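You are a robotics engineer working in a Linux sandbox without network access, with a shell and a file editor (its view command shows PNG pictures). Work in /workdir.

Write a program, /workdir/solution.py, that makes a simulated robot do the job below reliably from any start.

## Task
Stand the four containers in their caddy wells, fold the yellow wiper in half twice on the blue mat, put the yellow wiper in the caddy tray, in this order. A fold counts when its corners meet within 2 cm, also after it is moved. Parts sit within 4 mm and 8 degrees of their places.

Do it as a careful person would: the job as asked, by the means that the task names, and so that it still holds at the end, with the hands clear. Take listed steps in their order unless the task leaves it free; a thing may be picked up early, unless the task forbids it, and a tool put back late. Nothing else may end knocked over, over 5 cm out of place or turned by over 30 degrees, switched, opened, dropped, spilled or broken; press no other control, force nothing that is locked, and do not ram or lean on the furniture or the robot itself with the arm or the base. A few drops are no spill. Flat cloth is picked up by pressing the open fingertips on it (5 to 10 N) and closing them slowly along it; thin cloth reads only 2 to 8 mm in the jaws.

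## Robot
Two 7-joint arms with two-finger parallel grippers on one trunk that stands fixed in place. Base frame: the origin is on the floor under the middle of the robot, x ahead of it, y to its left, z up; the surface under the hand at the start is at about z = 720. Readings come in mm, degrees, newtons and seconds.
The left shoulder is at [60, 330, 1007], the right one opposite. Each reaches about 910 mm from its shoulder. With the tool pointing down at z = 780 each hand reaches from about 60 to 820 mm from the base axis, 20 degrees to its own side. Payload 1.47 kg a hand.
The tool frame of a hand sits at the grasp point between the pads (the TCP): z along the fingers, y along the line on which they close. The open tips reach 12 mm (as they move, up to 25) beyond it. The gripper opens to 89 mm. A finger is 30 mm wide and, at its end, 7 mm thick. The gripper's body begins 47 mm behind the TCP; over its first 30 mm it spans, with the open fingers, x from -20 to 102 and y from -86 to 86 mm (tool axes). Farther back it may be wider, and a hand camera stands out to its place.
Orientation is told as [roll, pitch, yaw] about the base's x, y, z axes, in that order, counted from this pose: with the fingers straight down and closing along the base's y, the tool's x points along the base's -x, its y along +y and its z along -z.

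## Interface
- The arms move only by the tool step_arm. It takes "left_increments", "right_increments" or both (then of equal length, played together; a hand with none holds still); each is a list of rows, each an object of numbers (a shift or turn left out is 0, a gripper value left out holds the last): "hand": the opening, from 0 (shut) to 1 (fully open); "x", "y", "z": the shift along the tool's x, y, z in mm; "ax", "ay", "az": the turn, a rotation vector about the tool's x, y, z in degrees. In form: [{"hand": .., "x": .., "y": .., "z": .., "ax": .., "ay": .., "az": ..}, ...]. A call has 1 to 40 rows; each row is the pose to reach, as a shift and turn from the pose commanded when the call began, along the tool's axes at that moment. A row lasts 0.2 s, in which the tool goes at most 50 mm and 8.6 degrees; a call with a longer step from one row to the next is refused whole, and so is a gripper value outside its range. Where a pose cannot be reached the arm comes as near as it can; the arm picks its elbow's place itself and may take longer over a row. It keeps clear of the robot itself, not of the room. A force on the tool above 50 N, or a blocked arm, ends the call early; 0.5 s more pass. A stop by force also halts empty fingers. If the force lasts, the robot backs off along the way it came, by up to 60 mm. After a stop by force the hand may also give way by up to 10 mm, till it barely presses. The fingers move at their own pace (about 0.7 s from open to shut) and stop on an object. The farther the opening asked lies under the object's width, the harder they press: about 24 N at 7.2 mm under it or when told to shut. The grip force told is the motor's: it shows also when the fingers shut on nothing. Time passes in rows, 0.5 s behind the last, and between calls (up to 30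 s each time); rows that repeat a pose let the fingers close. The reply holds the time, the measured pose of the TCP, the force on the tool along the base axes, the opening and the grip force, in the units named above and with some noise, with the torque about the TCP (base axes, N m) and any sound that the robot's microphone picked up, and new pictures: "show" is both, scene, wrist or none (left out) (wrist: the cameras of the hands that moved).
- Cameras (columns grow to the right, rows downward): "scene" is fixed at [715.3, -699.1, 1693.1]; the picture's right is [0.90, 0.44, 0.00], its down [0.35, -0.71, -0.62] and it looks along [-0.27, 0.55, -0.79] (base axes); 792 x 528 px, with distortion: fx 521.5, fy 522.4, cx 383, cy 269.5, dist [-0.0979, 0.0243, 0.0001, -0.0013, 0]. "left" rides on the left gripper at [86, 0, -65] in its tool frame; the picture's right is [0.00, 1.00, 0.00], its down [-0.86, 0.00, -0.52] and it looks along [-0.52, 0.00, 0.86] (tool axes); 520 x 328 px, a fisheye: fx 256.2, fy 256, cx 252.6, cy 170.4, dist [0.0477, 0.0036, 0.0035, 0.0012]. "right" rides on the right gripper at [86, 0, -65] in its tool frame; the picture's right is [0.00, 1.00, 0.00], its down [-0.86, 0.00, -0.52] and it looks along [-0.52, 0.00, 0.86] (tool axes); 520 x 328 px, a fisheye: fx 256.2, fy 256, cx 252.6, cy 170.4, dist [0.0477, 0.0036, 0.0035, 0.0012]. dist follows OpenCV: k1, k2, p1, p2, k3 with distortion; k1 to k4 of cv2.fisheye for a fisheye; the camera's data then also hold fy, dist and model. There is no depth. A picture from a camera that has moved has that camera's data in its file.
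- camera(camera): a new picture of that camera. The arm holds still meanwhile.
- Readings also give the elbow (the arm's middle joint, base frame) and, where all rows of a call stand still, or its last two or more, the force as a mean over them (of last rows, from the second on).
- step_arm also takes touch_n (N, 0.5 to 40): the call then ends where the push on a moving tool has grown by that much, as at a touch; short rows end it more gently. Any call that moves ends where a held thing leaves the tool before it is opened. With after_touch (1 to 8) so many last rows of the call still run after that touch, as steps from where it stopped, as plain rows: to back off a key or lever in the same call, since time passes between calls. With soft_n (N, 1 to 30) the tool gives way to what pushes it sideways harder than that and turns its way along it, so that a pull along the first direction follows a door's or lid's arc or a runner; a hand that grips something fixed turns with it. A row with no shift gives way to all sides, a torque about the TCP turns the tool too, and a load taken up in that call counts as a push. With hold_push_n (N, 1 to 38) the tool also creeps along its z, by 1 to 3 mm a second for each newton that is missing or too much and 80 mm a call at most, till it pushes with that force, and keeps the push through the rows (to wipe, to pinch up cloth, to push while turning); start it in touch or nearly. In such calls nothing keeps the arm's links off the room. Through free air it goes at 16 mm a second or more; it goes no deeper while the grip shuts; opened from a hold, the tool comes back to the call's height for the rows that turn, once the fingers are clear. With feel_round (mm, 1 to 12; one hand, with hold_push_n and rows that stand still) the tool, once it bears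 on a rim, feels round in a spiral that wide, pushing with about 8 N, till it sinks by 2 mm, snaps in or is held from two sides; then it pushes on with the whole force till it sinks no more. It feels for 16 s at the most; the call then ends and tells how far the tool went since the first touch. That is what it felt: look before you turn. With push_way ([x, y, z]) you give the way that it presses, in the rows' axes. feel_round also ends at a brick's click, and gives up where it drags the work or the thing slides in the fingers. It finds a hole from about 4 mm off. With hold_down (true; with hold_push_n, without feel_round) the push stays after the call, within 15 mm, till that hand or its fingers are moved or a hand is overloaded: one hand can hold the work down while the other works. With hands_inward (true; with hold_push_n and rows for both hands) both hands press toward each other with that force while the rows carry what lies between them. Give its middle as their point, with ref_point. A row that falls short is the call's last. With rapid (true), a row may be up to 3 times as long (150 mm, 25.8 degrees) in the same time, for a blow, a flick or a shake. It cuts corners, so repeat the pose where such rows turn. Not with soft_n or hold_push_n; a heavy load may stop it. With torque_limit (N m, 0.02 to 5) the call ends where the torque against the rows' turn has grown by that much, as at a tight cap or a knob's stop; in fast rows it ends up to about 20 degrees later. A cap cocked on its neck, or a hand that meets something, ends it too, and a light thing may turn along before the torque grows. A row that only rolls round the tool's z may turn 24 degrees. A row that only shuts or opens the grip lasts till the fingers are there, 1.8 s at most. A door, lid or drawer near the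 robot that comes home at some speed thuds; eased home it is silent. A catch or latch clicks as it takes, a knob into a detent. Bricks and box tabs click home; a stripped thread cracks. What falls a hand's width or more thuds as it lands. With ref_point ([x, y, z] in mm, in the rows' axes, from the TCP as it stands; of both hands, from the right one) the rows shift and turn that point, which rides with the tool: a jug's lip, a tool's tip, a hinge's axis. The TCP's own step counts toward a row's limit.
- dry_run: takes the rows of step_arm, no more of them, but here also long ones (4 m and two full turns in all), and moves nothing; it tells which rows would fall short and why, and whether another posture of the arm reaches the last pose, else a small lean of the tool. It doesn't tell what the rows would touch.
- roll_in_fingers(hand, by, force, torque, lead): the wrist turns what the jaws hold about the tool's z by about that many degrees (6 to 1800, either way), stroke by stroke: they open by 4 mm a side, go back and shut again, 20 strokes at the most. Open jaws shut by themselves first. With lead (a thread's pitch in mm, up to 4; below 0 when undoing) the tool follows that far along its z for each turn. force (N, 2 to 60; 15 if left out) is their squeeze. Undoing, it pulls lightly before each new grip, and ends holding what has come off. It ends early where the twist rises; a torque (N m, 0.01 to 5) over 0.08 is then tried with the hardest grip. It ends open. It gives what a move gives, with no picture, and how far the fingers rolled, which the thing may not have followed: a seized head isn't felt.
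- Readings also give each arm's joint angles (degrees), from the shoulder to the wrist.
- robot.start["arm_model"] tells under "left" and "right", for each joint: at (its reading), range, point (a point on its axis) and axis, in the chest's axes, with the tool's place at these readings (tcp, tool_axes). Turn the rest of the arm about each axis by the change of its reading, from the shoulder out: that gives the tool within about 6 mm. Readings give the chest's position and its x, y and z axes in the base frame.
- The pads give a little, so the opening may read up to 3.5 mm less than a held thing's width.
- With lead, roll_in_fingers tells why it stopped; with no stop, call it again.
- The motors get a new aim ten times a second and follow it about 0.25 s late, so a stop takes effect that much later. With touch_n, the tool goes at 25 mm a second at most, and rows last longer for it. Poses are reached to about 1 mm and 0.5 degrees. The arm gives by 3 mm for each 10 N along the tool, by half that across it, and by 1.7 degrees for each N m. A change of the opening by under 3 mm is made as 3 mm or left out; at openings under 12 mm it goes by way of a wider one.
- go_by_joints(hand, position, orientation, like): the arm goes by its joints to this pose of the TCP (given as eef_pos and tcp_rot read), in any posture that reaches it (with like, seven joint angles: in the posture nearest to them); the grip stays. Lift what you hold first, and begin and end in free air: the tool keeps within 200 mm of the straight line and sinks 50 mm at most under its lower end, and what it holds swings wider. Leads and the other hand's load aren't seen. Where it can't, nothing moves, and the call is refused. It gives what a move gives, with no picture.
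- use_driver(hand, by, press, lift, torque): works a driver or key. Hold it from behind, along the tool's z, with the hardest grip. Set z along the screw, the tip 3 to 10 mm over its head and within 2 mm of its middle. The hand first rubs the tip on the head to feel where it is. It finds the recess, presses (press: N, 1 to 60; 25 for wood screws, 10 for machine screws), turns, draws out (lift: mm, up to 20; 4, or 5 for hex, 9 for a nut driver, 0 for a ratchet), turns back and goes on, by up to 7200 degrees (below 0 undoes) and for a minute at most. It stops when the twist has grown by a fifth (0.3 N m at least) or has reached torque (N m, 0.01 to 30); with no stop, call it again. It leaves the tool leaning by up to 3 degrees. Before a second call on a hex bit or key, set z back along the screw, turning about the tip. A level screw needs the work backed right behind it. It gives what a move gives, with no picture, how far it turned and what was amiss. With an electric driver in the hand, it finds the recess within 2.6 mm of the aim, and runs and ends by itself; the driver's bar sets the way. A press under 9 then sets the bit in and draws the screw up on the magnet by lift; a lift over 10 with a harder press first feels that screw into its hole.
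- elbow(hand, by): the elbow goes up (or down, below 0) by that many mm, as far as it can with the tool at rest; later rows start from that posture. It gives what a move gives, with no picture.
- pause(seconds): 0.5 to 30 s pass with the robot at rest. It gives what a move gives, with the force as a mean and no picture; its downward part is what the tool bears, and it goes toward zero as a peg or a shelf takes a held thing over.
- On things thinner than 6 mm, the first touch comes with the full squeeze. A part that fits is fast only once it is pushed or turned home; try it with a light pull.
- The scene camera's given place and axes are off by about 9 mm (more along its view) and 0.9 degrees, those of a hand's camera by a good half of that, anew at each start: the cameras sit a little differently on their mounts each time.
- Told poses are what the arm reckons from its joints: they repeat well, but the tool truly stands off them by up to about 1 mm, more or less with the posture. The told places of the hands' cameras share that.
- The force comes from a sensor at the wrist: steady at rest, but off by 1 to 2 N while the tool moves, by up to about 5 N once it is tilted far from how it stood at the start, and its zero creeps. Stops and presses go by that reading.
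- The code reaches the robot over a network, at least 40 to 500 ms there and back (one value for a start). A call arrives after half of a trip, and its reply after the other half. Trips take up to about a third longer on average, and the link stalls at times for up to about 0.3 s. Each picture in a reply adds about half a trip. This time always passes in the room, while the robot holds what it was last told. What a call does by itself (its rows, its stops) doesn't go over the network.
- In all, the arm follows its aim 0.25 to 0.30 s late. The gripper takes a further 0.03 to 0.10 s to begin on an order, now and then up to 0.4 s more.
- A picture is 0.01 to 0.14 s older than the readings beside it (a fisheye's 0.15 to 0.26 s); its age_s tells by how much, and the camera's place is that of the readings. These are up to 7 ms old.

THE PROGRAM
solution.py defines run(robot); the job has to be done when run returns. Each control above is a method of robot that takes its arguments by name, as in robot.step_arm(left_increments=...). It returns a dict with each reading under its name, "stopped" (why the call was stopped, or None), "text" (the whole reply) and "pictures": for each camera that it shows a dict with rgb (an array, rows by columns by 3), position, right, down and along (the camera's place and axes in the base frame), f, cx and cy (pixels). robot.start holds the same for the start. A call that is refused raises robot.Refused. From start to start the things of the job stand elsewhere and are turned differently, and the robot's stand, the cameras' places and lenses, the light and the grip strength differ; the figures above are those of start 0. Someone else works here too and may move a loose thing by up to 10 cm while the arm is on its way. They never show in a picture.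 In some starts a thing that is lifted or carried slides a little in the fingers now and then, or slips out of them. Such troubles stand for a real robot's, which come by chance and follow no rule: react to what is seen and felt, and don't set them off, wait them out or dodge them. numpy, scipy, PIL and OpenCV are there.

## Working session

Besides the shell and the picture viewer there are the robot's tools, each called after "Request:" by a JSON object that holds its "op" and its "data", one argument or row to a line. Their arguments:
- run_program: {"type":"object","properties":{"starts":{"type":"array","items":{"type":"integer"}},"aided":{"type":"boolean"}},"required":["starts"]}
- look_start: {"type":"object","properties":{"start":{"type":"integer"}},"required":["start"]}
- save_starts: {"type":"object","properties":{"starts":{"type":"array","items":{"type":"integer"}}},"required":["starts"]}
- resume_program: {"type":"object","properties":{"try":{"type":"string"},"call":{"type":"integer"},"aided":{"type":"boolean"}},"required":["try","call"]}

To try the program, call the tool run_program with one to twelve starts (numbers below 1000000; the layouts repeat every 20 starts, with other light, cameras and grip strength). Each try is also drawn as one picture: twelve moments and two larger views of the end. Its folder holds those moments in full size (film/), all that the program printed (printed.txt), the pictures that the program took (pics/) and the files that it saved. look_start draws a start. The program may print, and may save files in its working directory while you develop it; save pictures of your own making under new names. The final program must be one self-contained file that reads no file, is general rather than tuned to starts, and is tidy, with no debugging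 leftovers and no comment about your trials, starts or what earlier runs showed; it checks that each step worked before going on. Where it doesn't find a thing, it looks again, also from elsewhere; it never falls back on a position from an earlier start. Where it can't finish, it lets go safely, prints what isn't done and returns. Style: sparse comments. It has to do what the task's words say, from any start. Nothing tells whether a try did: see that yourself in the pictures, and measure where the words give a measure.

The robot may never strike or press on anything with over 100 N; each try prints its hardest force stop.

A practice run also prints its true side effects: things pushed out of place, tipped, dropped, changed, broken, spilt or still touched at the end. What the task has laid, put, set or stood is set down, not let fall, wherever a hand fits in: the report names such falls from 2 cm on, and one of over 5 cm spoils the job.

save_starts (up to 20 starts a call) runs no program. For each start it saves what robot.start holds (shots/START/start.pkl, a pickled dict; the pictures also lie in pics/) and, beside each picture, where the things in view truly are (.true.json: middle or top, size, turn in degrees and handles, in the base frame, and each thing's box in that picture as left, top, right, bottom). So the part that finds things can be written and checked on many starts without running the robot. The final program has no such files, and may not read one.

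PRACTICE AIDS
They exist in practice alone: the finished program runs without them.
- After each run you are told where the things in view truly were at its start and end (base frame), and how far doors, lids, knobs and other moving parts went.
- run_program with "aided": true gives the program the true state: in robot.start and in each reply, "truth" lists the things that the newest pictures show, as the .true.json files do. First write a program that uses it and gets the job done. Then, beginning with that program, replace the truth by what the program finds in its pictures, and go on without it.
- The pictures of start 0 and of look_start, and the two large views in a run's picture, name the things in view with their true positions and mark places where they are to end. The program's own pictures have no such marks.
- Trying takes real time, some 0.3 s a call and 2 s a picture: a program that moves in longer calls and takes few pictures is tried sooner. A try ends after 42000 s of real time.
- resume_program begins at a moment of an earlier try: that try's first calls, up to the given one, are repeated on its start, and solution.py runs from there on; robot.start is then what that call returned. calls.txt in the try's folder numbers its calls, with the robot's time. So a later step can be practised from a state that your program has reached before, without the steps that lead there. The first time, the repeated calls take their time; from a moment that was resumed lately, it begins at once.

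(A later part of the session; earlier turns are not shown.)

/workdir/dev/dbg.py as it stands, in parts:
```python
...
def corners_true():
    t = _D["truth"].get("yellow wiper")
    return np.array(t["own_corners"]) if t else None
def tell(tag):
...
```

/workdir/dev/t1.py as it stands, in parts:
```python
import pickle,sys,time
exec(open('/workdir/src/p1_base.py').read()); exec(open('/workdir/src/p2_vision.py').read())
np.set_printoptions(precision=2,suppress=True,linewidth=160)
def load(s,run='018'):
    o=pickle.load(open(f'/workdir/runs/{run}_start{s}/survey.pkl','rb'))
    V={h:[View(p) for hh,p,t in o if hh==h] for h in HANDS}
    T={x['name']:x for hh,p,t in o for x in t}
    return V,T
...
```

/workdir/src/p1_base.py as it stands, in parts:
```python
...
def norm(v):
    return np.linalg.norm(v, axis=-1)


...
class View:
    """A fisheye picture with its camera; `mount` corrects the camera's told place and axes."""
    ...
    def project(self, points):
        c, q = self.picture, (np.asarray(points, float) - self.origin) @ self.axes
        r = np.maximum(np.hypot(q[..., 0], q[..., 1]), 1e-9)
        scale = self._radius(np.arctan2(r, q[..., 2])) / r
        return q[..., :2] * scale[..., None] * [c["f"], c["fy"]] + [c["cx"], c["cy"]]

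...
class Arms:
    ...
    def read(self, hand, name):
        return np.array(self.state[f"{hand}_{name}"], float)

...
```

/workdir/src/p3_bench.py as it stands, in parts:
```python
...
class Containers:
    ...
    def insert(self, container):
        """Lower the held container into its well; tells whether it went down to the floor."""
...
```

```bash
cd /workdir && cut -c1-220 runs/112_start13/log.txt | head -110; cat runs/112_start13/printed.txt
```

```text
survey {'left': array([ 4.8, -4.1,  5.5,  0. ,  0.2, -0.1]), 'right': array([ 0.3, -1.1,  6. , -0.4, -0.2,  0.2])} 629.88 [ 569.5 -339.9   -0.2]
  see lens fluid vial [525.2 190.5] 0.94 ('v8', [0.2, 0.5])
  see swab canister [666.3 437.3] 0.96 ('v8', [1.3, -0.7])
  see duster can [573.3 109.7] 0.95 ('v8', [0.3, 2.7])
  see rinse bottle [540.5 324.9] 0.99 ('v8', [-0.5, 0.9])
STAND lens fluid vial 20.00
  see duster can [573.2 109.6] 0.99 ('v9', [0.2, 2.6])
  see rinse bottle [431.7 300.7] 0.19 ('v9', [-109.3, -23.3])
  over lens fluid vial [525.7 190.4] 0.85 ('v9', [0.7, 0.4])
  near lens fluid vial [525.4 191.1] 0.89 ('v10', [0.4, 1.1]) yaw 260.00 gap 31.09
  grip left 22.90 21.6 [0.  0.  0.1]
  route [[526.0, 191.0, 819.0, 260.0, 0.0, 0.0], [510.0, 185.0, 819.0, 265.0, 0.0, 0.0], [495.0, 180.0, 819.0, 270.0, 0.0, 0.0]]
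  sag 0
  set True 0.10 [-0.2  0.   0.3]
  see duster can [571.1 109.5] 0.99 ('v13', [-1.9, 2.5])
  see rinse bottle [427.6 260.4] 0.13 ('v13', [-113.4, -63.6])
  over lens fluid vial [493.6 177.3] 0.86 ('v13', [-0.4, 0.3])
  near lens fluid vial [494.2 177.6] 0.91 ('v14', [0.2, 0.6]) yaw 270.00 gap 29.76
  grip right 22.90 18.1 [ 0.3 -0.2 -0.2]
  route [[494.0, 178.0, 863.0, 270.0, 0.0, 0.0], [510.0, 79.0, 863.0, 270.0, 0.0, 0.0], [709.0, -320.0, 863.0, 270.0, 0.0, 0.0]]
  sag 0
  caddy [0.2 0.1 0. ] 0.66
  down True [ 0.8  0.2  0.9  0.1 -0.1  0. ] [0.2 0.  0. ]
STAND swab canister 74.30
  see rinse bottle [593.5 357.8] 0.36 ('v18', [52.5, 33.8])
  over swab canister [665.7 437.9] 0.96 ('v18', [0.7, -0.1])
  near swab canister [665.8 437.8] 0.98 ('v19', [0.8, -0.2]) yaw 180.00 gap 93.12
  grip left 32.60 21.6 [-0.2 -0.2  0.1]
  route [[666.0, 438.0, 824.0, 180.0, 0.0, 0.0], [570.0, 227.0, 824.0, 180.0, 0.0, 0.0], [480.0, 195.0, 824.0, 180.0, 0.0, 0.0]]
  sag 0
  set True -0.60 [0.1 0.1 0.6]
  see duster can [571.8 108.5] 0.99 ('v22', [-1.2, 1.5])
  see rinse bottle [453.1 220. ] 0.13 ('v22', [-87.9, -104.0])
  over swab canister [478.7 194.8] 0.96 ('v22', [-0.3, -0.2])
  near swab canister [478.9 195.9] 0.98 ('v23', [-0.1, 0.9]) yaw 270.00 gap 36.85
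  grip right 32.60 21.8 [ 0.3  0.1 -0.4]
  route [[478.0, 196.0, 868.0, 270.0, 0.0, 0.0], [540.0, -30.0, 868.0, 270.0, 0.0, 0.0], [709.0, -436.0, 868.0, 270.0, 0.0, 0.0]]
  sag 0
  SHORT stopped in row 11 (right hand): the held thing left the tool; the commanded pose is now the measured one [[380, 550, 1020, 180, 0, 0], [664, -328, 868, 270, 0, 0]] t 123.90
TROUBLE a move ended early (stopped in row 11 (right hand): the held thing left the tool; the comm [ 380.   550.2 1020.1  179.9    0.1    0. ] [ 664.5 -328.   868.3  269.9    0.3   -0.1] 123.90
  seated? swab canister [-16. -16.] 0.00
  lying? swab canister [ 577.9 -273. ] 198.00 1.00 ('v27', [-1.1, -2.0])
  lying? swab canister [ 577.9 -287. ] 180.00 1.00 ('v28', [-1.1, -16.0])
  lying? swab canister [ 576.9 -274. ] 194.00 1.00 ('v29', [-2.1, -3.0])
TROUBLE there is no room to stand the swab canister up [ 382.3  549.  1020.3  179.8    0.4   -0.1] [ 578.  -286.2  900.6  180.2    0.2    0.1] 146.10
  seated? swab canister [-20.    2.1] 0.24
  lying? swab canister [ 580.9 -288. ] 177.00 1.00 ('v31', [1.9, -17.0])
  lying? swab canister [ 576.9 -274. ] 194.00 1.00 ('v32', [-2.1, -3.0])
  lying? swab canister [ 577.9 -291. ] 176.00 1.00 ('v33', [-1.1, -20.0])
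  lying? swab canister [ 576.9 -271. ] 198.00 1.00 ('v34', [-2.1, 0.0])
TROUBLE the swab canister cannot be taken where it lies [ 381.6  550.4 1020.5  179.8    0.4   -0.1] [ 577.8 -291.2  900.6  176.1   -0.1   -0.1] 160.30
  seated? swab canister [-20.    2.2] 0.24
  lying? swab canister [ 578.9 -271. ] 197.00 0.99 ('v36', [-0.1, 0.0])
  lying? swab canister [ 576.9 -273. ] 198.00 1.00 ('v37', [-2.1, -2.0])
TROUBLE there is no room to stand the swab canister up [ 381.6  550.5 1020.5  179.8    0.4   -0.1] [ 578.8 -270.3  900.   197.    -0.2    0.2] 170.10
  seated? swab canister [-21.4  20.5] 0.24
  lying? swab canister [ 577.9 -272. ] 197.00 1.00 ('v39', [-1.1, -1.0])
  lying? swab canister [ 576.9 -273. ] 197.00 1.00 ('v40', [-2.1, -2.0])
TROUBLE there is no room to stand the swab canister up [ 381.6  550.5 1020.5  179.8    0.4   -0.1] [ 577.7 -272.6  899.4  196.8   -0.2    0.3] 179.80
  seated? swab canister [-21.   18.2] 0.24
  lying? swab canister [ 577.9 -272. ] 197.00 1.00 ('v42', [-1.1, -1.0])
  lying? swab canister [ 575.9 -273. ] 197.00 0.99 ('v43', [-3.1, -2.0])
TROUBLE there is no room to stand the swab canister up [ 381.6  550.4 1020.5  179.8    0.4   -0.1] [ 578.  -271.9  899.9  197.1   -0.1   -0.2] 189.40
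  seated? swab canister [-17.9  14.2] 0.24
  lying? swab canister [ 577.9 -273. ] 198.00 1.00 ('v45', [-1.1, -2.0])
  lying? swab canister [ 577.9 -275. ] 194.00 1.00 ('v46', [-1.1, -4.0])
TROUBLE there is no room to stand the swab canister up [ 381.6  550.4 1020.5  179.8    0.4   -0.1] [ 577.3 -273.2  900.1  197.7   -0.2   -0.1] 198.30
  seated? swab canister [-18.   14.2] 0.24
  lying? swab canister [ 577.9 -272. ] 199.00 1.00 ('v48', [-1.1, -1.0])
  lying? swab canister [ 576.9 -273. ] 197.00 1.00 ('v49', [-2.1, -2.0])
TROUBLE there is no room to stand the swab canister up [ 381.6  550.4 1020.5  179.8    0.4   -0.1] [ 577.6 -272.2  899.8  198.8   -0.1    0.1] 207.20
  seated? swab canister [-20.   2.] 0.24
  lying? swab canister [ 577.9 -272. ] 198.00 1.00 ('v51', [-1.1, -1.0])
  lying? swab canister [ 576.9 -273. ] 197.00 1.00 ('v52', [-2.1, -2.0])
TROUBLE there is no room to stand the swab canister up [ 381.6  550.4 1020.5  179.8    0.4   -0.1] [ 577.2 -272.7  900.1  198.1    0.2    0. ] 217.70
STAND duster can 219.50
  see rinse bottle [432.9 222.7] 0.13 ('v53', [-108.1, -101.3])
  over duster can [572.6 107.5] 0.84 ('v53', [-0.4, 0.5])
  near duster can [572.6 108.1] 0.84 ('v54', [-0.4, 1.1]) yaw 270.00 gap 66.75
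  grip right 40.70 17.6 [-0.1  0.2 -0.4]
  route [[573.0, 108.0, 874.0, 270.0, 0.0, 0.0], [660.0, -374.0, 874.0, 270.0, 0.0, 0.0], [709.0, -376.0, 874.0, 270.0, 0.0, 0.0]]
  sag 0
  caddy [0.2 0.2 0.2] 0.44
  down True [ 0.3  0.5 -0.8  0.1  0.   0.5] [ 0.2  0.2 -0.4]
STAND rinse bottle 246.30
  over rinse bottle [541.5 324.5] 0.98 ('v58', [0.5, 0.5])
  near rinse bottle [540.  324.4] 1.00 ('v59', [-1.0, 0.4]) yaw 180.00 gap 100.00
  grip left 49.20 21.4 [-0.3 -0.2  0.7]
  route [[540.0, 325.0, 834.0, 180.0, 0.0, 0.0], [510.0, 260.0, 834.0, 180.0, 0.0, 0.0], [480.0, 195.0, 834.0, 180.0, 0.0, 0.0]]
  sag 1
  set True 0.60 [-0.4  0.  -1.6]
  over rinse bottle [481.3 195. ] 0.99 ('v62', [0.3, -0.0])
  near rinse bottle [480.5 195.6] 0.99 ('v63', [-0.5, 0.6]) yaw 270.00 gap 100.00
  grip right 49.20 21.3 [ 0.2  0.1 -0.4]
  route [[480.0, 195.0, 878.0, 270.0, 0.0, 0.0], [595.0, -32.0, 878.0, 270.0, 0.0, 0.0], [709.0, -259.0, 878.0, 270.0, 0.0, 0.0]]
  SHORT stopped in row 4 (right hand): the held thing left the tool; the commanded pose is now the measured one [[379, 550, 1019, 180, 0, 0], [481, 195, 879, 270, 0, 0]] t 285.50
TROUBLE a move ended early (stopped in row 4 (right hand): the held thing left the tool; the comma [ 379.2  549.7 1019.3  180.    -0.1    0.3] [480.8 194.7 879.  270.    0.1  -0.1] 285.50
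  seated? rinse bottle [-16. -16.] 0.00
  lying? rinse bottle [459.9 194. ] 324.00 0.98 ('v66', [-21.1, -1.0])
  see rinse bottle [481.8 194.9] 0.95 ('v66', [0.8, -0.1])
STAND rinse bottle 299.30
  over rinse bottle [480.2 192.7] 1.00 ('v67', [-0.8, -2.3])
  near rinse bottle [480.3 193. ] 1.00 ('v68', [-0.7, -2.0]) yaw 210.00 gap 100.00
  grip right 49.20 20.9 [ 0.2  0.3 -0.6]
  route [[480.0, 194.0, 878.0, 210.0, 0.0, 0.0], [595.0, -33.0, 878.0, 240.0, 0.0, 0.0], [709.0, -259.0, 878.0, 270.0, 0.0, 0.0]]
  sag 0
  caddy [-0.1 -0.3 -0.1] 0.40
  down True [ 0.9 -0.4  0.2  0.1  0.  -0.5] [ 0.1  0.3 -2.2]
  caddy [-0.9  0.3  0.1] 0.69
  seated? rinse bottle [0.6 0.8] 0.97
Not done: the swab canister does not stand in its well; the wiper does not lie folded in the tray.
```

```bash
cd /workdir && cat dev/vm.py; python3 dev/vm.py 112_start3:18,19,20,21,22,23,24,25,26; python3 - <<'E'
import pickle,glob
for n in range(17,31):
    f=glob.glob('runs/112_start3/v%03d_*.pkl'%n)[0]
    p,m,t=pickle.load(open(f,'rb'))
    for x in t or []:
        if 'swab canister' == x['name']: print(n,p['position'],{k:v for k,v in x.items() if k not in('box','name')})
E
```

```text
import sys,glob,pickle,cv2,numpy as np
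# vm.py run:n,n run:n ...
ims=[]
for a in sys.argv[1:]:
    r,ns=a.split(':')
    run=sorted(glob.glob('/workdir/runs/'+r+('' if 'start' in r else '_*')))[0]
    for n in ns.split(','):
        f=glob.glob(run+'/v%03d_*.pkl'%int(n))
        if not f: continue
        f=f[0]
        im=cv2.resize(pickle.load(open(f,'rb'))[0]['rgb'][...,::-1],(390,246),interpolation=cv2.INTER_AREA)
        cv2.putText(im,r+' '+f.split('/')[-1][:-4],(3,14),0,.5,(0,0,255),1); ims.append(im)
c=min(4,len(ims))
while len(ims)%c: ims.append(ims[0]*0)
cv2.imwrite('/workdir/dev/m.png',np.vstack([np.hstack(ims[i:i+c]) for i in range(0,len(ims),c)]))
17 [333.2 218.8 920.8] {'centre': [333.0, 131.0, 773.0], 'size': [33.0, 33.0, 106.0], 'yaw': -21.0, 'tilt': 0, 'foot_top_z': [720.0, 826.0]}
18 [331.3 219.4 870.3] {'centre': [333.0, 131.0, 773.0], 'size': [33.0, 33.0, 106.0], 'yaw': -21.0, 'tilt': 0, 'foot_top_z': [720.0, 826.0]}
19 [331.7 219.  933.1] {'centre': [333.0, 131.0, 836.0], 'size': [33.0, 33.0, 106.0], 'yaw': -21.0, 'tilt': 1, 'foot_top_z': [783.0, 889.0]}
20 [ 558.2 -395.3  929.5] {'centre': [560.0, -493.0, 807.0], 'size': [33.0, 33.0, 106.0], 'yaw': -27.0, 'tilt': 1, 'foot_top_z': [754.0, 860.0]}
21 [ 557.9 -397.8  930.7] {'centre': [559.0, -494.0, 807.0], 'size': [33.0, 33.0, 106.0], 'yaw': -27.0, 'tilt': 0, 'foot_top_z': [754.0, 860.0]}
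22 [ 557.9 -396.6  929.1] {'centre': [560.0, -494.0, 807.0], 'size': [33.0, 33.0, 106.0], 'yaw': -27.0, 'tilt': 0, 'foot_top_z': [754.0, 860.0]}
23 [ 566.  -396.1  930.3] {'centre': [564.0, -493.0, 807.0], 'size': [33.0, 33.0, 106.0], 'yaw': -28.0, 'tilt': 2, 'foot_top_z': [753.0, 861.0]}
24 [ 565.  -395.8  930. ] {'centre': [564.0, -493.0, 807.0], 'size': [33.0, 33.0, 106.0], 'yaw': -28.0, 'tilt': 1, 'foot_top_z': [754.0, 861.0]}
25 [ 522.9 -300.1 1051.2] {'centre': [571.0, -464.0, 792.0], 'size': [33.0, 33.0, 106.0], 'yaw': -24.0, 'tilt': 34, 'foot_top_z': [738.0, 847.0]}
26 [ 597.1 -395.7 1049.6] {'centre': [571.0, -464.0, 792.0], 'size': [33.0, 33.0, 106.0], 'yaw': -24.0, 'tilt': 34, 'foot_top_z': [738.0, 847.0]}
27 [ 500.2 -339.   964.6] {'centre': [571.0, -464.0, 792.0], 'size': [33.0, 33.0, 106.0], 'yaw': -24.0, 'tilt': 34, 'foot_top_z': [738.0, 847.0]}
28 [ 735.5 -564.1  963.4] {'centre': [571.0, -464.0, 792.0], 'size': [33.0, 33.0, 106.0], 'yaw': -24.0, 'tilt': 34, 'foot_top_z': [738.0, 847.0]}
29 [ 575.3 -533.8  964.6] {'centre': [571.0, -464.0, 792.0], 'size': [33.0, 33.0, 106.0], 'yaw': -24.0, 'tilt': 34, 'foot_top_z': [738.0, 847.0]}
30 [ 468.2 -377.3 1050.4] {'centre': [571.0, -464.0, 792.0], 'size': [33.0, 33.0, 106.0], 'yaw': -24.0, 'tilt': 34, 'foot_top_z': [738.0, 847.0]}
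```

View /workdir/dev/m.png

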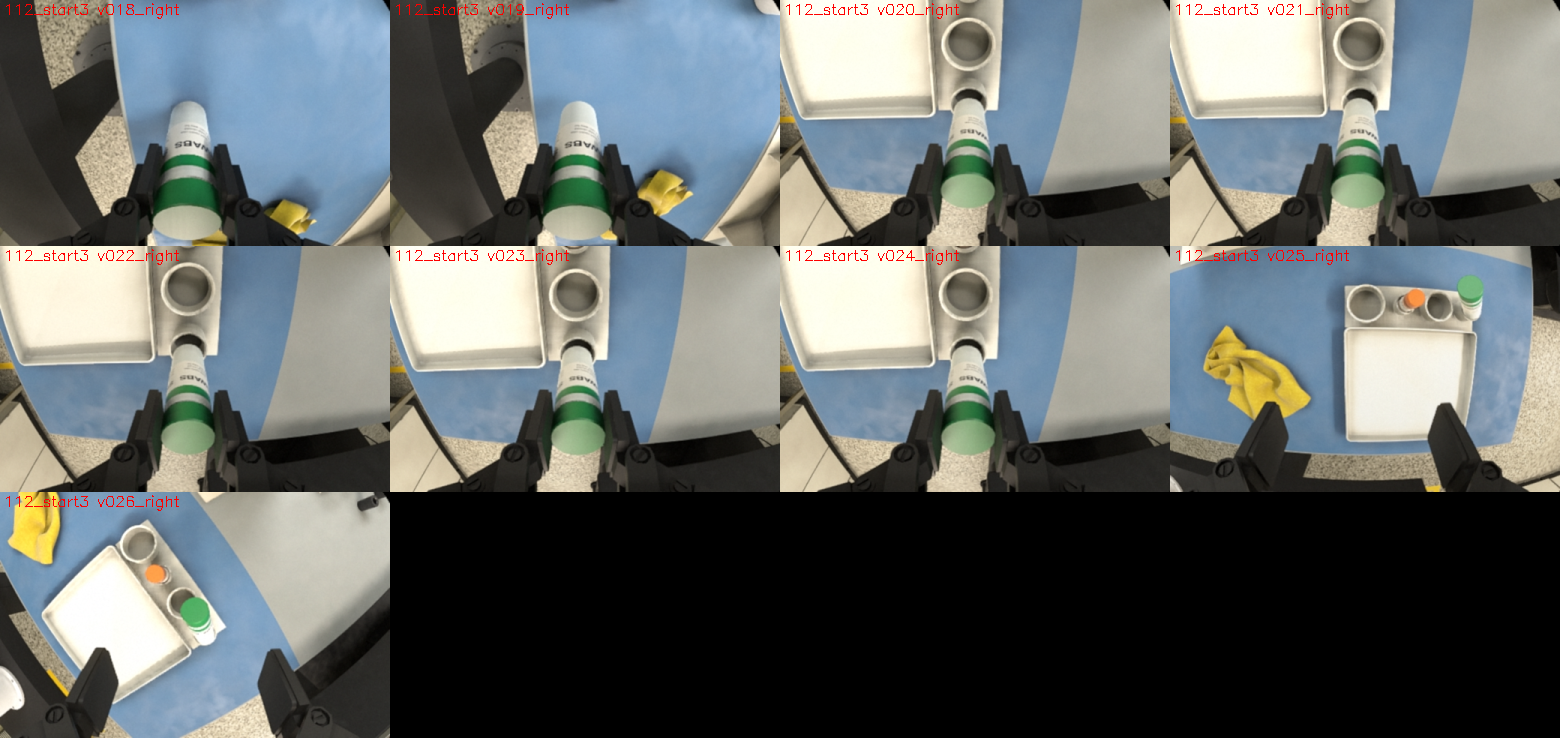

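```bash
cd /workdir && for s in 1 2 7 8 9 12; do echo "=== $s"; grep -E "^CLOTH|^ROUND|midline|FLAT|PACKET|feel|closeups|TROUBLE|REDO|RESULT|rect|SHORT|clamped" runs/112_start$s/log.txt | cut -c1-170; done
```

```text
=== 1
CLOTH 4 192.10 429.32 [ 370.4 -390.     0.1]
ROUND 0 area 0.29 t 196.30 [([372.0, -35.0], 77, 0.27), ([293.0, -219.0], -122, 0.74)] False
ROUND 1 area 0.66 t 255.80 [([298.0, -55.0], -160, 1.0), ([555.0, -175.0], -74, 0.63)] False
  midline? 288.89 [277.1 271.6] [459.5 -16.6  99.  249.1   8.  180.  180.    0.    0. ]
FLAT 293.00
  rect [451.6  79.3] 11.21 [297. 143.]
  T clamped 4.8 [[551,166,726],[550,164,721],[325,117,722],[336,125,727]] d [5,230,14,219,231,218] 0.38
  rect [423.9 -11.8] -7.33 [151. 147.]
  PACKET size [151. 147.] fan 12.92 heads -7.33 true ([[4, 2, 3, -1], [-12, 3, 11, -6]], 24)
  closeups 38
  rect [426.4 -13.4] -8.20 [147.5 147. ]
  PACKET size [147.5 147. ] fan 5.33 heads -8.20 true ([[2, 0, 2, 0], [-4, 5, 9, -2]], 14)
  closeups 42
    feel 55 4.90 1.40
    feel 27 6.00 2.00
    feel 22 6.20 1.30
    feel 17 6.10 1.70
    feel 12 6.20 1.20
  rect [ 361.  -407.6] 7.05 [152. 148.]
  PACKET size [148. 152.] fan 8.65 heads -82.95 true ([[3, -1, 1, -6], [6, 10, 9, -16]], 26)
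RESULT True 531.00
=== 2
CLOTH 4 294.90 528.97 [ 470.6 -440.6    0.1]
ROUND 0 area 0.30 t 299.40 [([497.0, -65.0], 68, 0.77), ([377.0, -225.0], -141, 0.63)] False
ROUND 1 area 0.28 t 325.80 [([596.0, -85.0], 45, 0.22), ([444.0, -226.0], -80, 0.0)] False
ROUND 2 area 0.41 t 387.80 [([656.0, 151.0], 83, 0.17), ([482.0, -70.0], -171, 1.0)] False
ROUND 3 area 0.43 t 434.70 [([343.0, -141.0], -130, 0.81), ([617.0, -165.0], -26, 0.59)] False
  SHORT left hand : row 20 (row 20: the arm would meet the other arm; short by 20.0 mm and 4.0 degrees) [[354, -108, 904, 226, 0, 0], [601, -158, 900, 334, 0, 0]] t 441.5
TROUBLE a move ended early (out of reach) 441.50
  SHORT left hand : row 1 (row 1: the arm would meet the other arm; short by 10.0 mm and 0.0 degrees) [[353, -107, 920, 226, 0, 0], [601, -158, 930, 334, 0, 0]] t 443.90
ROUND 4 area 0.44 t 457.20 [([425.0, 56.0], 36, 0.0), ([342.0, -140.0], -131, 0.79)] False
ROUND 5 area 0.38 t 501.10 [([595.0, -76.0], -20, 0.51), ([320.0, -116.0], -133, 0.28)] False
ROUND 6 area 0.44 t 545.80 [([550.0, 42.0], -219, 0.0), ([370.0, -170.0], -144, 0.57)] False
ROUND 7 area 0.44 t 577.00 [([637.0, 39.0], 8, 0.0), ([374.0, -166.0], -147, 0.52)] False
ROUND 8 area 0.30 t 625.20 [([528.0, 89.0], 172, 1.0), ([635.0, -149.0], -97, 0.36)] False
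TROUBLE the wiper does not lie flat 659.50
RESULT False 665.70
=== 7
  SHORT stopped in row 2 (left hand): the held thing left the tool; the commanded pose is now the measured one [[608, 230, 834, 180, 0, 0], [380, -480, 1020, 180, 0, 0]] 
TROUBLE a move ended early (stopped in row 2 (left hand): the held thing left the tool; the comman [608.1 229.9 834.4 179.8  -0.1  -0.4] [ 380.  -480.  1020.2  179.9    0
  SHORT stopped in row 4 (right hand): the held thing left the tool; the commanded pose is now the measured one [[379, 549, 1021, 180, 0, 0], [554, 136, 879, 210, 0, 0]] 
TROUBLE a move ended early (stopped in row 4 (right hand): the held thing left the tool; the comma [ 379.1  548.8 1020.7  180.1   -0.1    0. ] [553.6 136.  878.7 210.4   
CLOTH 4 274.70 479.66 [ 420.3 -338.7   -0. ]
ROUND 0 area 0.30 t 278.40 [([435.0, 27.0], 73, 0.81), ([340.0, -155.0], -126, 0.76)] False
ROUND 1 area 0.29 t 298.60 [([434.0, 29.0], 71, 0.91), ([553.0, -93.0], -31, 0.47)] False
ROUND 2 area 0.49 t 355.10 [([396.0, 44.0], -179, 1.0), ([607.0, -119.0], -62, 0.33)] False
ROUND 3 area 0.75 t 390.30 [([290.0, 143.0], 127, 0.84), ([572.0, 62.0], 24, 1.0)] False
  midline? 293.14 [287. 285.] [463.5  -5.2  90.5 259.    8.  180.  180.    0.    0. ]
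FLAT 427.10
  rect [447.7  99.1] 12.44 [296.  145.5]
  T clamped 4.0 [[325,134,722],[567,171,728],[566,173,722],[323,130,721]] d [245,6,247,5,244,248] 0.39
  rect [416.1 -15.8] -0.54 [149.  159.5]
  PACKET size [149.  159.5] fan 20.34 heads -0.54 true ([[2, -3, -3, -2], [-17, 9, 14, -19]], 33)
  closeups 58
  rect [418.  -14.5] -6.61 [146.5 156.5]
  PACKET size [146.5 156.5] fan 14.77 heads -6.61 true ([[2, -1, -3, -1], [-8, 10, 15, -10]], 28)
  closeups 62
    feel 55 4.50 1.40
    feel 27 5.50 1.70
    feel 22 5.60 1.80
    feel 17 5.50 1.90
    feel 12 5.10 2.40
  rect [405.4 -21.9] 7.21 [158.  148.5]
  PACKET size [158.  148.5] fan 19.62 heads 7.21 true ([[-10, 2, -10, -9], [-23, 16, 26, -14]], 50)
  closeups 66
  rect [408.2 -22.6] 4.11 [155. 147.]
  PACKET size [155. 147.] fan 12.03 heads 4.11 true ([[-10, 2, -7, -9], [-15, 12, 19, -11]], 37)
  closeups 70
    feel 55 4.30 2.50
    feel 27 5.20 1.70
    feel 22 4.80 2.00
    feel 17 4.90 2.20
    feel 12 4.60 1.30
  rect [396.  -17.7] 0.91 [154.5 148.5]
  PACKET size [154.5 148.5] fan 13.34 heads 0.91 true ([[-12, 2, -7, -9], [-20, 13, 23, -13]], 45)
  closeups 74
  rect [404.3 -20.5] 0.59 [162.  158.5]
  PACKET size [162.  158.5] fan 27.54 heads 0.59 true ([[-22, 2, 0, -16], [-39, 16, 16, -4]], 61)
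  closeups 78
  rect [408.9 -16.3] -5.93 [161.5 159. ]
  PACKET size [161.5 159. ] fan 26.73 heads -5.93 true ([[-20, 2, 0, -15], [-38, 16, 15, -2]], 59)
  closeups 82
    feel 55 5.10 2.40
    feel 27 5.80 1.40
    feel 22 5.20 1.50
    feel 17 4.50 2.10
    feel 12 4.70 1.40
REDO 814.80
RESULT False 824.60
=== 8
CLOTH 4 265.80 429.68 [ 367.5 -290.9    0.1]
ROUND 0 area 0.28 t 269.60 [([441.0, 122.0], 66, 0.7), ([339.0, -56.0], -123, 0.58)] False
ROUND 1 area 0.26 t 291.80 None False
ROUND 2 area 0.28 t 333.50 [([373.0, 316.0], -227, 0.0), ([465.0, 135.0], -96, 0.71)] False
ROUND 3 area 0.28 t 358.70 [([294.0, 208.0], -153, 0.54), ([474.0, 133.0], -89, 0.68)] False
ROUND 4 area 0.77 t 400.40 [([554.0, 102.0], 19, 1.0), ([434.0, -160.0], -71, 0.93)] False
ROUND 5 area 0.73 t 435.50 [([298.0, 183.0], 123, 0.56), ([255.0, -107.0], -139, 0.6)] False
  midline? 290.60 [285.2 279.4] [467.4  38.6  87.5 257.2   8.  180.  180.    0.    0. ]
FLAT 469.30
  rect [452.7  84.9] 11.32 [295.5 144. ]
  T clamped 5.6 [[320,101,721],[330,71,721],[581,99,721],[569,159,721]] d [32,253,61,256,261,255] 0.36
  rect [409.   21.4] 6.71 [169.  153.5]
  PACKET size [169.  153.5] fan 52.90 heads 6.71 true ([[0, 4, -4, 5], [-17, 22, 47, -41]], 89)
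REDO 576.20
RESULT False 581.80
=== 9
  SHORT stopped in row 5 (left hand): the held thing left the tool; the commanded pose is now the measured one [[312, 408, 866, 180, 0, 0], [380, -480, 1020, 180, 0, 0]] 
TROUBLE a move ended early (stopped in row 5 (left hand): the held thing left the tool; the comman [312.2 407.5 866.1 180.4   0.2   0. ] [ 380.2 -480.5 1020.1  179.9   -0
CLOTH 4 221.70 479.44 [ 420.  -290.2   -0. ]
ROUND 0 area 0.30 t 225.30 [([526.0, 18.0], -19, 0.38), ([360.0, -121.0], -103, 0.55)] False
ROUND 1 area 0.29 t 253.80 [([524.0, 23.0], -16, 0.32), ([325.0, -56.0], -154, 0.0)] False
ROUND 2 area 0.43 t 299.00 [([483.0, 188.0], 111, 0.95), ([439.0, -50.0], -146, 1.0)] False
ROUND 3 area 0.90 t 332.60 [([568.0, 200.0], 52, 1.0), ([563.0, -100.0], -49, 1.0)] False
ROUND 4 area 0.86 t 360.10 [([296.0, 190.0], 134, 0.81), ([312.0, -102.0], -131, 0.87)] False
  midline? 291.64 [287.5 282.9] [513.   64.   81.8 259.5   8.  180.  180.    0.    0. ]
FLAT 401.60
  rect [450.7  98.7] 11.80 [294.  144.5]
  T clamped 5.9 [[537,189,723],[537,187,732],[342,143,737],[336,147,721]] d [9,200,18,205,201,205] 0.35
  rect [425.3  35.7] -9.26 [150.5 146.5]
  PACKET size [150.5 146.5] fan 7.28 heads -9.26 true ([[3, 0, -3, 2], [4, -6, -5, 1]], 20)
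  closeups 51
  rect [426.8  37.4] -10.44 [148.5 149. ]
  PACKET size [148.5 149. ] fan 8.21 heads -10.44 true ([[1, -1, -18, 1], [6, 2, -1, 5]], 37)
  closeups 55
    feel 55 4.70 2.00
    feel 27 6.30 1.40
    feel 22 6.10 2.00
    feel 17 6.00 2.10
    feel 12 5.90 2.30
  rect [410.4  34. ] -0.41 [147.5 149. ]
  PACKET size [147.5 149. ] fan 13.12 heads -0.41 true ([[2, 3, -13, -2], [5, 2, -16, 14]], 36)
  closeups 59
  rect [411.6  35.3] -3.65 [146.5 151. ]
  PACKET size [146.5 151. ] fan 12.08 heads -3.65 true ([[2, 2, -12, 0], [6, 6, -12, 11]], 32)
  closeups 63
    feel 55 4.30 1.40
    feel 27 5.40 1.80
    feel 22 5.80 1.80
    feel 17 5.60 1.50
    feel 12 5.40 2.30
  rect [402.7  36.1] 0.18 [141.5 152. ]
  PACKET size [141.5 152. ] fan 12.83 heads 0.18 true ([[1, 2, -7, 1], [6, 5, -15, 11]], 30)
  closeups 67
  rect [407.6  35.8] 3.84 [158.  145.5]
  PACKET size [158.  145.5] fan 24.05 heads 3.84 true ([[3, 4, -20, -11], [-15, 16, -33, -8]], 57)
  closeups 71
  rect [408.7  33.6] 1.71 [149.5 143. ]
  PACKET size [149.5 143. ] fan 12.65 heads 1.71 true ([[3, 5, -19, -10], [-7, 16, -22, 2]], 50)
  closeups 75
    feel 55 4.90 1.10
    feel 27 5.70 1.20
    feel 22 5.10 2.30
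    feel 17 4.70 2.00
    feel 12 5.30 1.20
REDO 795.70
RESULT False 804.80
=== 12
CLOTH 4 256.00 579.80 [ 520.2 -389.6   -0.1]
ROUND 0 area 0.28 t 259.60 [([572.0, 27.0], 28, 0.0), ([407.0, -140.0], -116, 0.69)] False
ROUND 1 area 0.29 t 286.60 None False
ROUND 2 area 0.30 t 326.20 [([590.0, 270.0], 73, 0.0), ([547.0, 66.0], -107, 1.0)] False
ROUND 3 area 0.40 t 379.20 [([535.0, 64.0], -171, 1.0), ([698.0, -96.0], -97, 0.79)] False
ROUND 4 area 0.90 t 416.30 [([677.0, 135.0], 40, 1.0), ([645.0, -152.0], -56, 0.77)] False
ROUND 5 area 0.86 t 438.10 [([399.0, 146.0], 136, 0.84), ([393.0, -141.0], -137, 0.73)] False
  midline? 288.03 [289. 288.] [603.7  13.3  79.1 261.    8.  180.  180.    0.    0. ]
FLAT 477.80
  rect [546.5 131.5] 12.32 [294.  144.5]
  T clamped 2.5 [[408,158,726],[424,102,721],[673,170,721],[667,203,721]] d [58,258,34,263,265,263] 0.38
  T clamped 3.7 [[419,163,728],[429,107,721],[671,173,721],[669,201,721]] d [57,251,28,253,252,258] 0.36
  rect [503.3 -14.4] -0.30 [165. 146.]
  PACKET size [165. 146.] fan 52.49 heads -0.30 true ([[-2, 4, -22, -8], [-22, 35, 61, -46]], 109)
REDO 614.20
RESULT False 617.70
```

```bash
cd /workdir && cat dev/cm.py; python3 dev/cm.py 300 112_start8@-5: 112_start12@-5: 112_start1@-6:-1 112_start9@3:8 112_start7@2:7; grep -E "^  T" runs/112_start8/log.txt | tail -9; grep -E "^  T" runs/112_start12/log.txt | tail -10
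```

```text
import sys,glob,cv2,numpy as np
# cm.py size pattern [pattern..] : one row of cloth top views per run folder
S=int(sys.argv[1]); rows=[]
for pat in sys.argv[2:]:
    pat,_,sl=pat.partition('@')
    for d in sorted(glob.glob('/workdir/runs/'+pat+('' if 'start' in pat else '_*'))):
        f=sorted(glob.glob(d+'/c*.png'))
        if sl: f=eval('f['+sl+']')
        ims=[cv2.resize(cv2.imread(x),(S,S),interpolation=cv2.INTER_AREA) for x in f]
        n=1560//S
        for i in range(0,len(ims),n):
            r=np.hstack((ims[i:i+n]+[ims[0]*0]*n)[:n]); cv2.putText(r,d.split('start')[-1],(3,S-5),0,.5,(255,0,255),2); rows.append(r)
im=np.vstack(rows); w=np.flatnonzero(im.any((0,2))).max()+1
cv2.imwrite('/workdir/dev/m.png',im[:,:w])
  T hang [[427,-94,780],[390,-89,1039],[389,188,1047],[434,191,793]] d [262,277,258,285,390,375] 0.15
  T v51 run [[314,-104,721],[553,-98,740],[535,190,730],[323,193,721]] d [240,289,212,297,368,371] 0.87
  T fold hang [[461,-107,739],[487,-102,751],[492,190,743],[481,185,739]] d [29,292,13,293,299,287] 0.10
  T wiped [[275,213,733],[284,178,734],[571,255,730],[566,256,731]] d [36,297,5,294,299,293] 0.11
  T v52 second [[295,123,721],[303,89,721],[598,129,721],[583,189,721]] d [35,298,62,295,303,297] 0.50
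  T tent [[310,89,721],[323,66,721],[587,95,721],[584,156,721]] d [26,266,61,282,277,276] 0.38
  T clamped 5.6 [[320,101,721],[330,71,721],[581,99,721],[569,159,721]] d [32,253,61,256,261,255] 0.36
  T fold hang [[422,132,753],[433,94,730],[488,85,721],[449,125,750]] d [46,56,63,28,87,40] 0.12
  T v54 __init__ [[346,85,721],[318,57,721],[309,32,721],[356,107,722]] d [40,27,89,24,65,63] 0.28
  T v55 run [[433,-103,730],[714,-155,733],[771,128,721],[485,183,721]] d [286,289,291,291,409,408] 0.98
  T fold hang [[566,-130,743],[595,-135,742],[635,154,739],[625,155,738]] d [29,292,10,291,292,292] 0.09
  T wiped [[372,247,738],[378,214,733],[660,293,732],[659,294,733]] d [34,293,2,291,292,292] 0.10
  T v56 second [[390,169,728],[399,115,721],[681,194,721],[675,226,721]] d [55,293,33,291,292,297] 0.50
  T tent [[399,150,727],[421,97,721],[682,166,721],[682,197,721]] d [58,270,31,287,284,280] 0.40
  T clamped 2.5 [[408,158,726],[424,102,721],[673,170,721],[667,203,721]] d [58,258,34,263,265,263] 0.38
  T tent [[405,153,728],[425,100,721],[677,170,721],[677,198,721]] d [57,262,28,276,273,270] 0.37
  T clamped 3.7 [[419,163,728],[429,107,721],[671,173,721],[669,201,721]] d [57,251,28,253,252,258] 0.36
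  T fold hang [[519,190,760],[529,133,721],[587,134,721],[565,215,769]] d [70,58,97,53,96,102] 0.13
  T v59 __init__ [[455,58,728],[410,22,721],[410,-15,735],[476,71,721]] d [58,40,109,26,86,82] 0.27
```

View /workdir/dev/m.png

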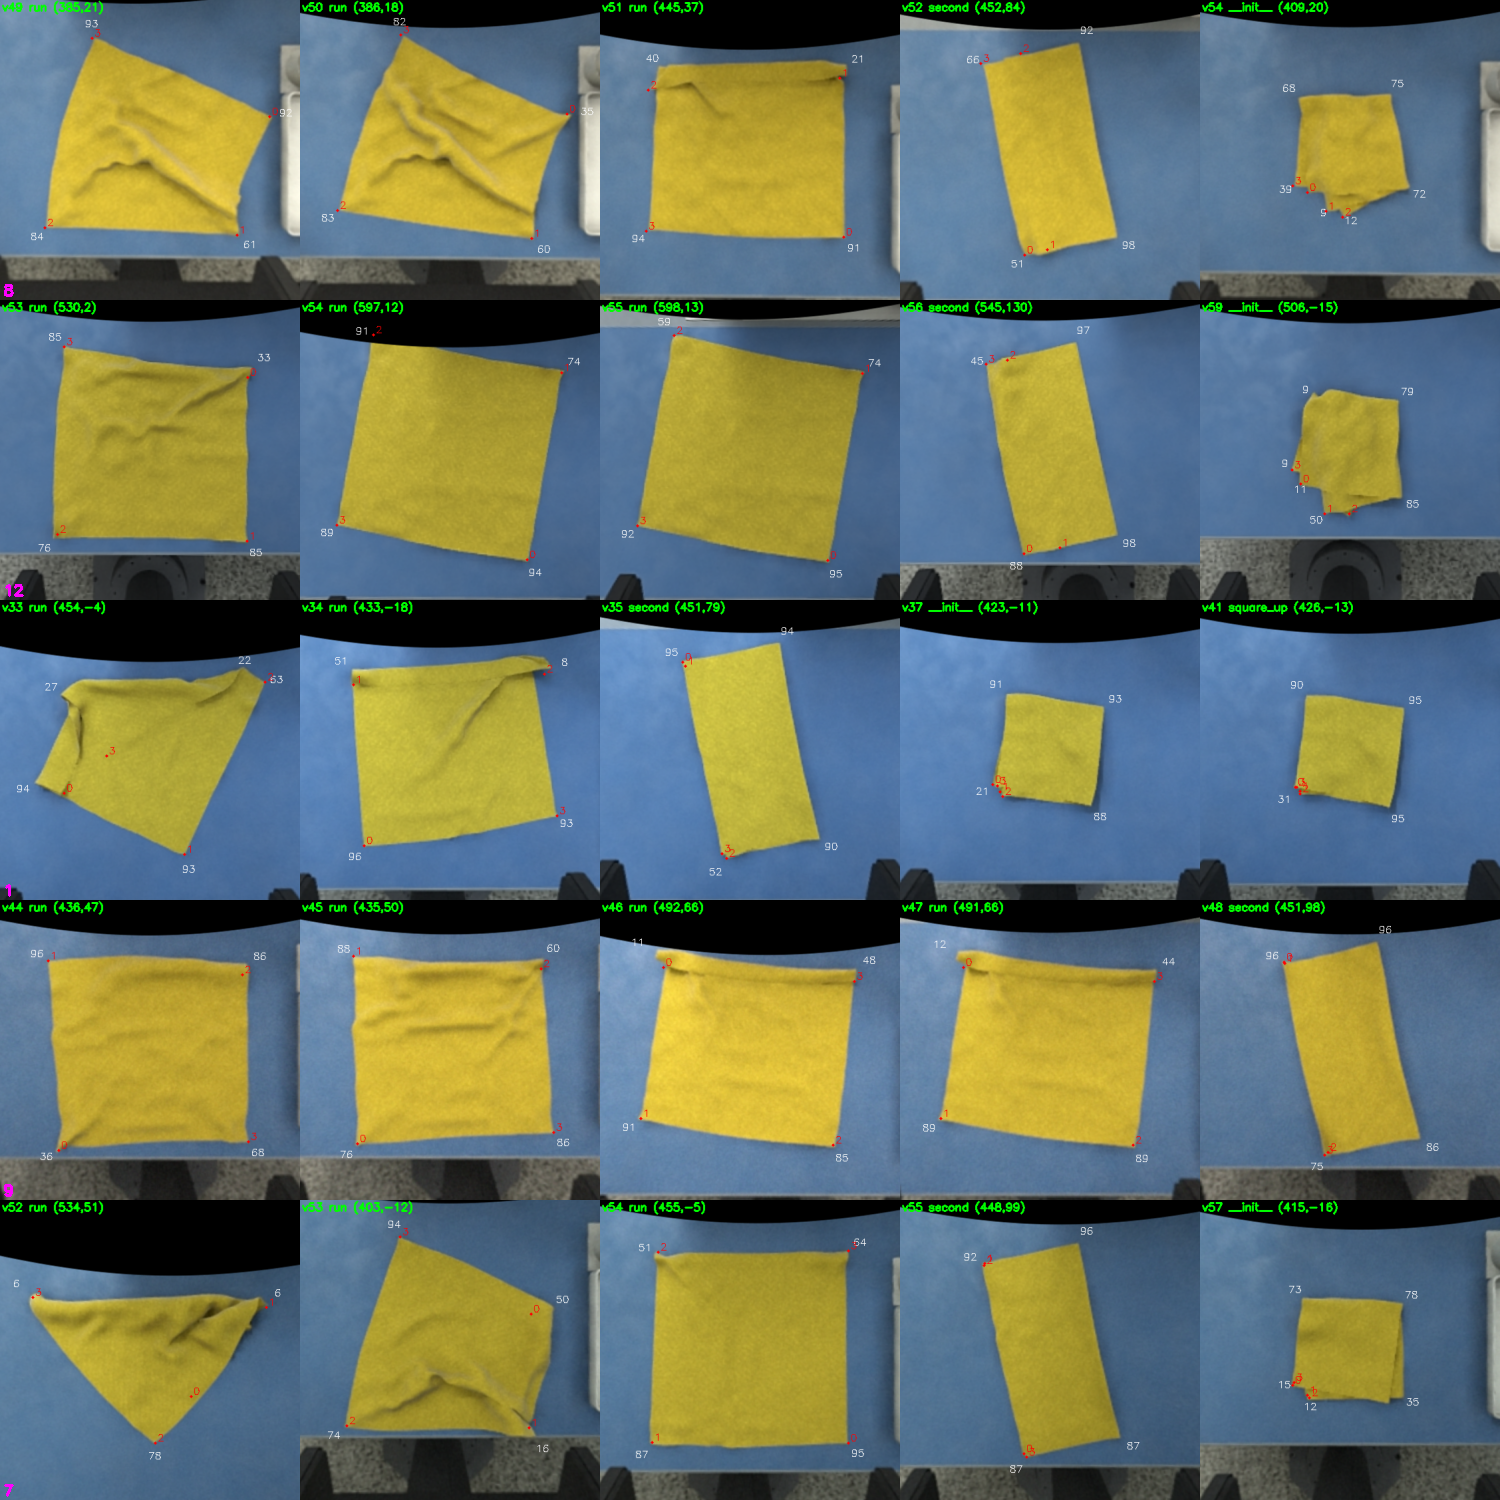

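```bash
cd /workdir && cat > dev/cu.py <<'E'
import sys,glob,pickle,cv2,numpy as np,os
os.chdir('/workdir/dev'); sys.path.insert(0,'/workdir')
exec(open('/workdir/src/p1_base.py').read()); exec(open('/workdir/src/p2_vision.py').read())
ims=[]
for a in sys.argv[1:]:
    r,ns=a.split(':')
    run=sorted(glob.glob('/workdir/runs/'+r+('' if 'start' in r else '_*')))[0]
    for n in ns.split(','):
        p,m,t=pickle.load(open(glob.glob(run+'/v%03d_*.pkl'%int(n))[0],'rb'))
        v=View(p,m); C=np.array([x for x in t if x['name']=='yellow wiper'][0]['own_corners'])
        uv=v.project(C); c=uv.mean(0).astype(int); H=52; S=2.5
        im=cv2.getRectSubPix(np.ascontiguousarray(p['rgb'][...,::-1]),(2*H,2*H),(float(c[0])-.5,float(c[1])-.5))
        im=cv2.resize(im,None,fx=S,fy=S,interpolation=cv2.INTER_CUBIC)
        for i,q in enumerate(uv):
            q=tuple(((q-c+H+.5)*S).astype(int).tolist()); cv2.circle(im,q,1,(0,0,255),-1)
        cv2.putText(im,'%s v%s %d'%(r[-7:],n,norm(C[:,None]-C).max()),(3,14),0,.5,(0,0,255),1); ims.append(im)
c=min(6,len(ims))
while len(ims)%c: ims.append(ims[0]*0)
cv2.imwrite('/workdir/dev/m.png',np.vstack([np.hstack(ims[i:i+c]) for i in range(0,len(ims),c)]))
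E
python3 dev/cu.py 112_start1:38,39,40,42,43,44 112_start7:58,59,60,62,63,64,66,67,68,74,75,76 112_start9:51,52,53,55,56,57,59,60,61,67,68,69; for s in 1 7 9; do echo $s; grep -n "camera" runs/112_start$s/calls.txt | sed -n '33,64p' | cut -c1-70 | tr '\n' ';'; echo; done; cat dev/m6.py
```

```text
1
131:131 234.9 s camera;139:139 256.1 s camera;146:146 273.5 s camera;154:154 293.3 s camera;160:160 307.9 s camera;163:163 320.5 s camera;171:171 335.2 s camera;181:181 353.9 s camera;184:184 372.0 s camera;187:187 376.4 s camera;195:195 399.2 s camera;197:197 402.4 s camera;199:199 404.7 s camera;201:201 407.0 s camera;212:212 437.6 s camera;214:214 440.6 s camera;216:216 442.9 s camera;218:218 445.2 s camera;245:245 488.3 s camera;259:259 518.5 s camera;261:261 522.6 s camera;
7
125:125 186.8 s camera;127:127 189.6 s camera;129:129 193.9 s camera;131:131 195.3 s camera;135:135 201.5 s camera;137:137 202.8 s camera;146:146 217.4 s camera;148:148 218.8 s camera;152:152 224.6 s camera;160:160 237.5 s camera;162:162 240.8 s camera;165:165 249.0 s camera;167:167 250.3 s camera;171:171 256.4 s camera;173:173 257.9 s camera;177:177 263.7 s camera;184:184 274.8 s camera;186:186 278.4 s camera;197:197 298.7 s camera;226:226 335.5 s camera;234:234 355.2 s camera;244:244 373.5 s camera;252:252 390.4 s camera;261:261 408.5 s camera;269:269 427.2 s camera;276:276 453.2 s camera;279:279 465.2 s camera;287:287 480.5 s camera;297:297 498.4 s camera;300:300 506.5 s camera;303:303 511.1 s camera;309:309 528.8 s camera;
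9
116:116 177.1 s camera;120:120 184.7 s camera;127:127 196.5 s camera;129:129 197.8 s camera;133:133 204.2 s camera;135:135 205.7 s camera;139:139 211.5 s camera;146:146 221.7 s camera;148:148 225.4 s camera;160:160 253.9 s camera;173:173 279.3 s camera;181:181 299.1 s camera;191:191 315.9 s camera;199:199 332.6 s camera;211:211 360.2 s camera;222:222 381.3 s camera;230:230 400.3 s camera;232:232 401.7 s camera;239:239 421.1 s camera;242:242 432.9 s camera;250:250 446.6 s camera;261:261 470.7 s camera;264:264 482.9 s camera;267:267 486.7 s camera;273:273 504.8 s camera;275:275 507.6 s camera;277:277 509.3 s camera;279:279 511.0 s camera;290:290 535.5 s camera;292:292 538.2 s camera;294:294 539.9 s camera;296:296 541.6 s camera;
SPREAD_ROUNDS, FOLD_TRIES = 3, 1
def run(robot):
    b = load_bench(robot, "/workdir/runs/022_start4/bench.pkl")
    b.heap = np.array([[470., 100.]])
    _f = Spreading.__init__
    def init(self, w): _f(self, w); self.trailing = np.array([-1, 0])
    Spreading.__init__ = init
    try:
        note("RESULT", fold_and_store(b), b.arms.state["t"])
    except Exception as t:
        import traceback; note("CRASH", traceback.format_exc()[-900:]); dump(b.arms)
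```

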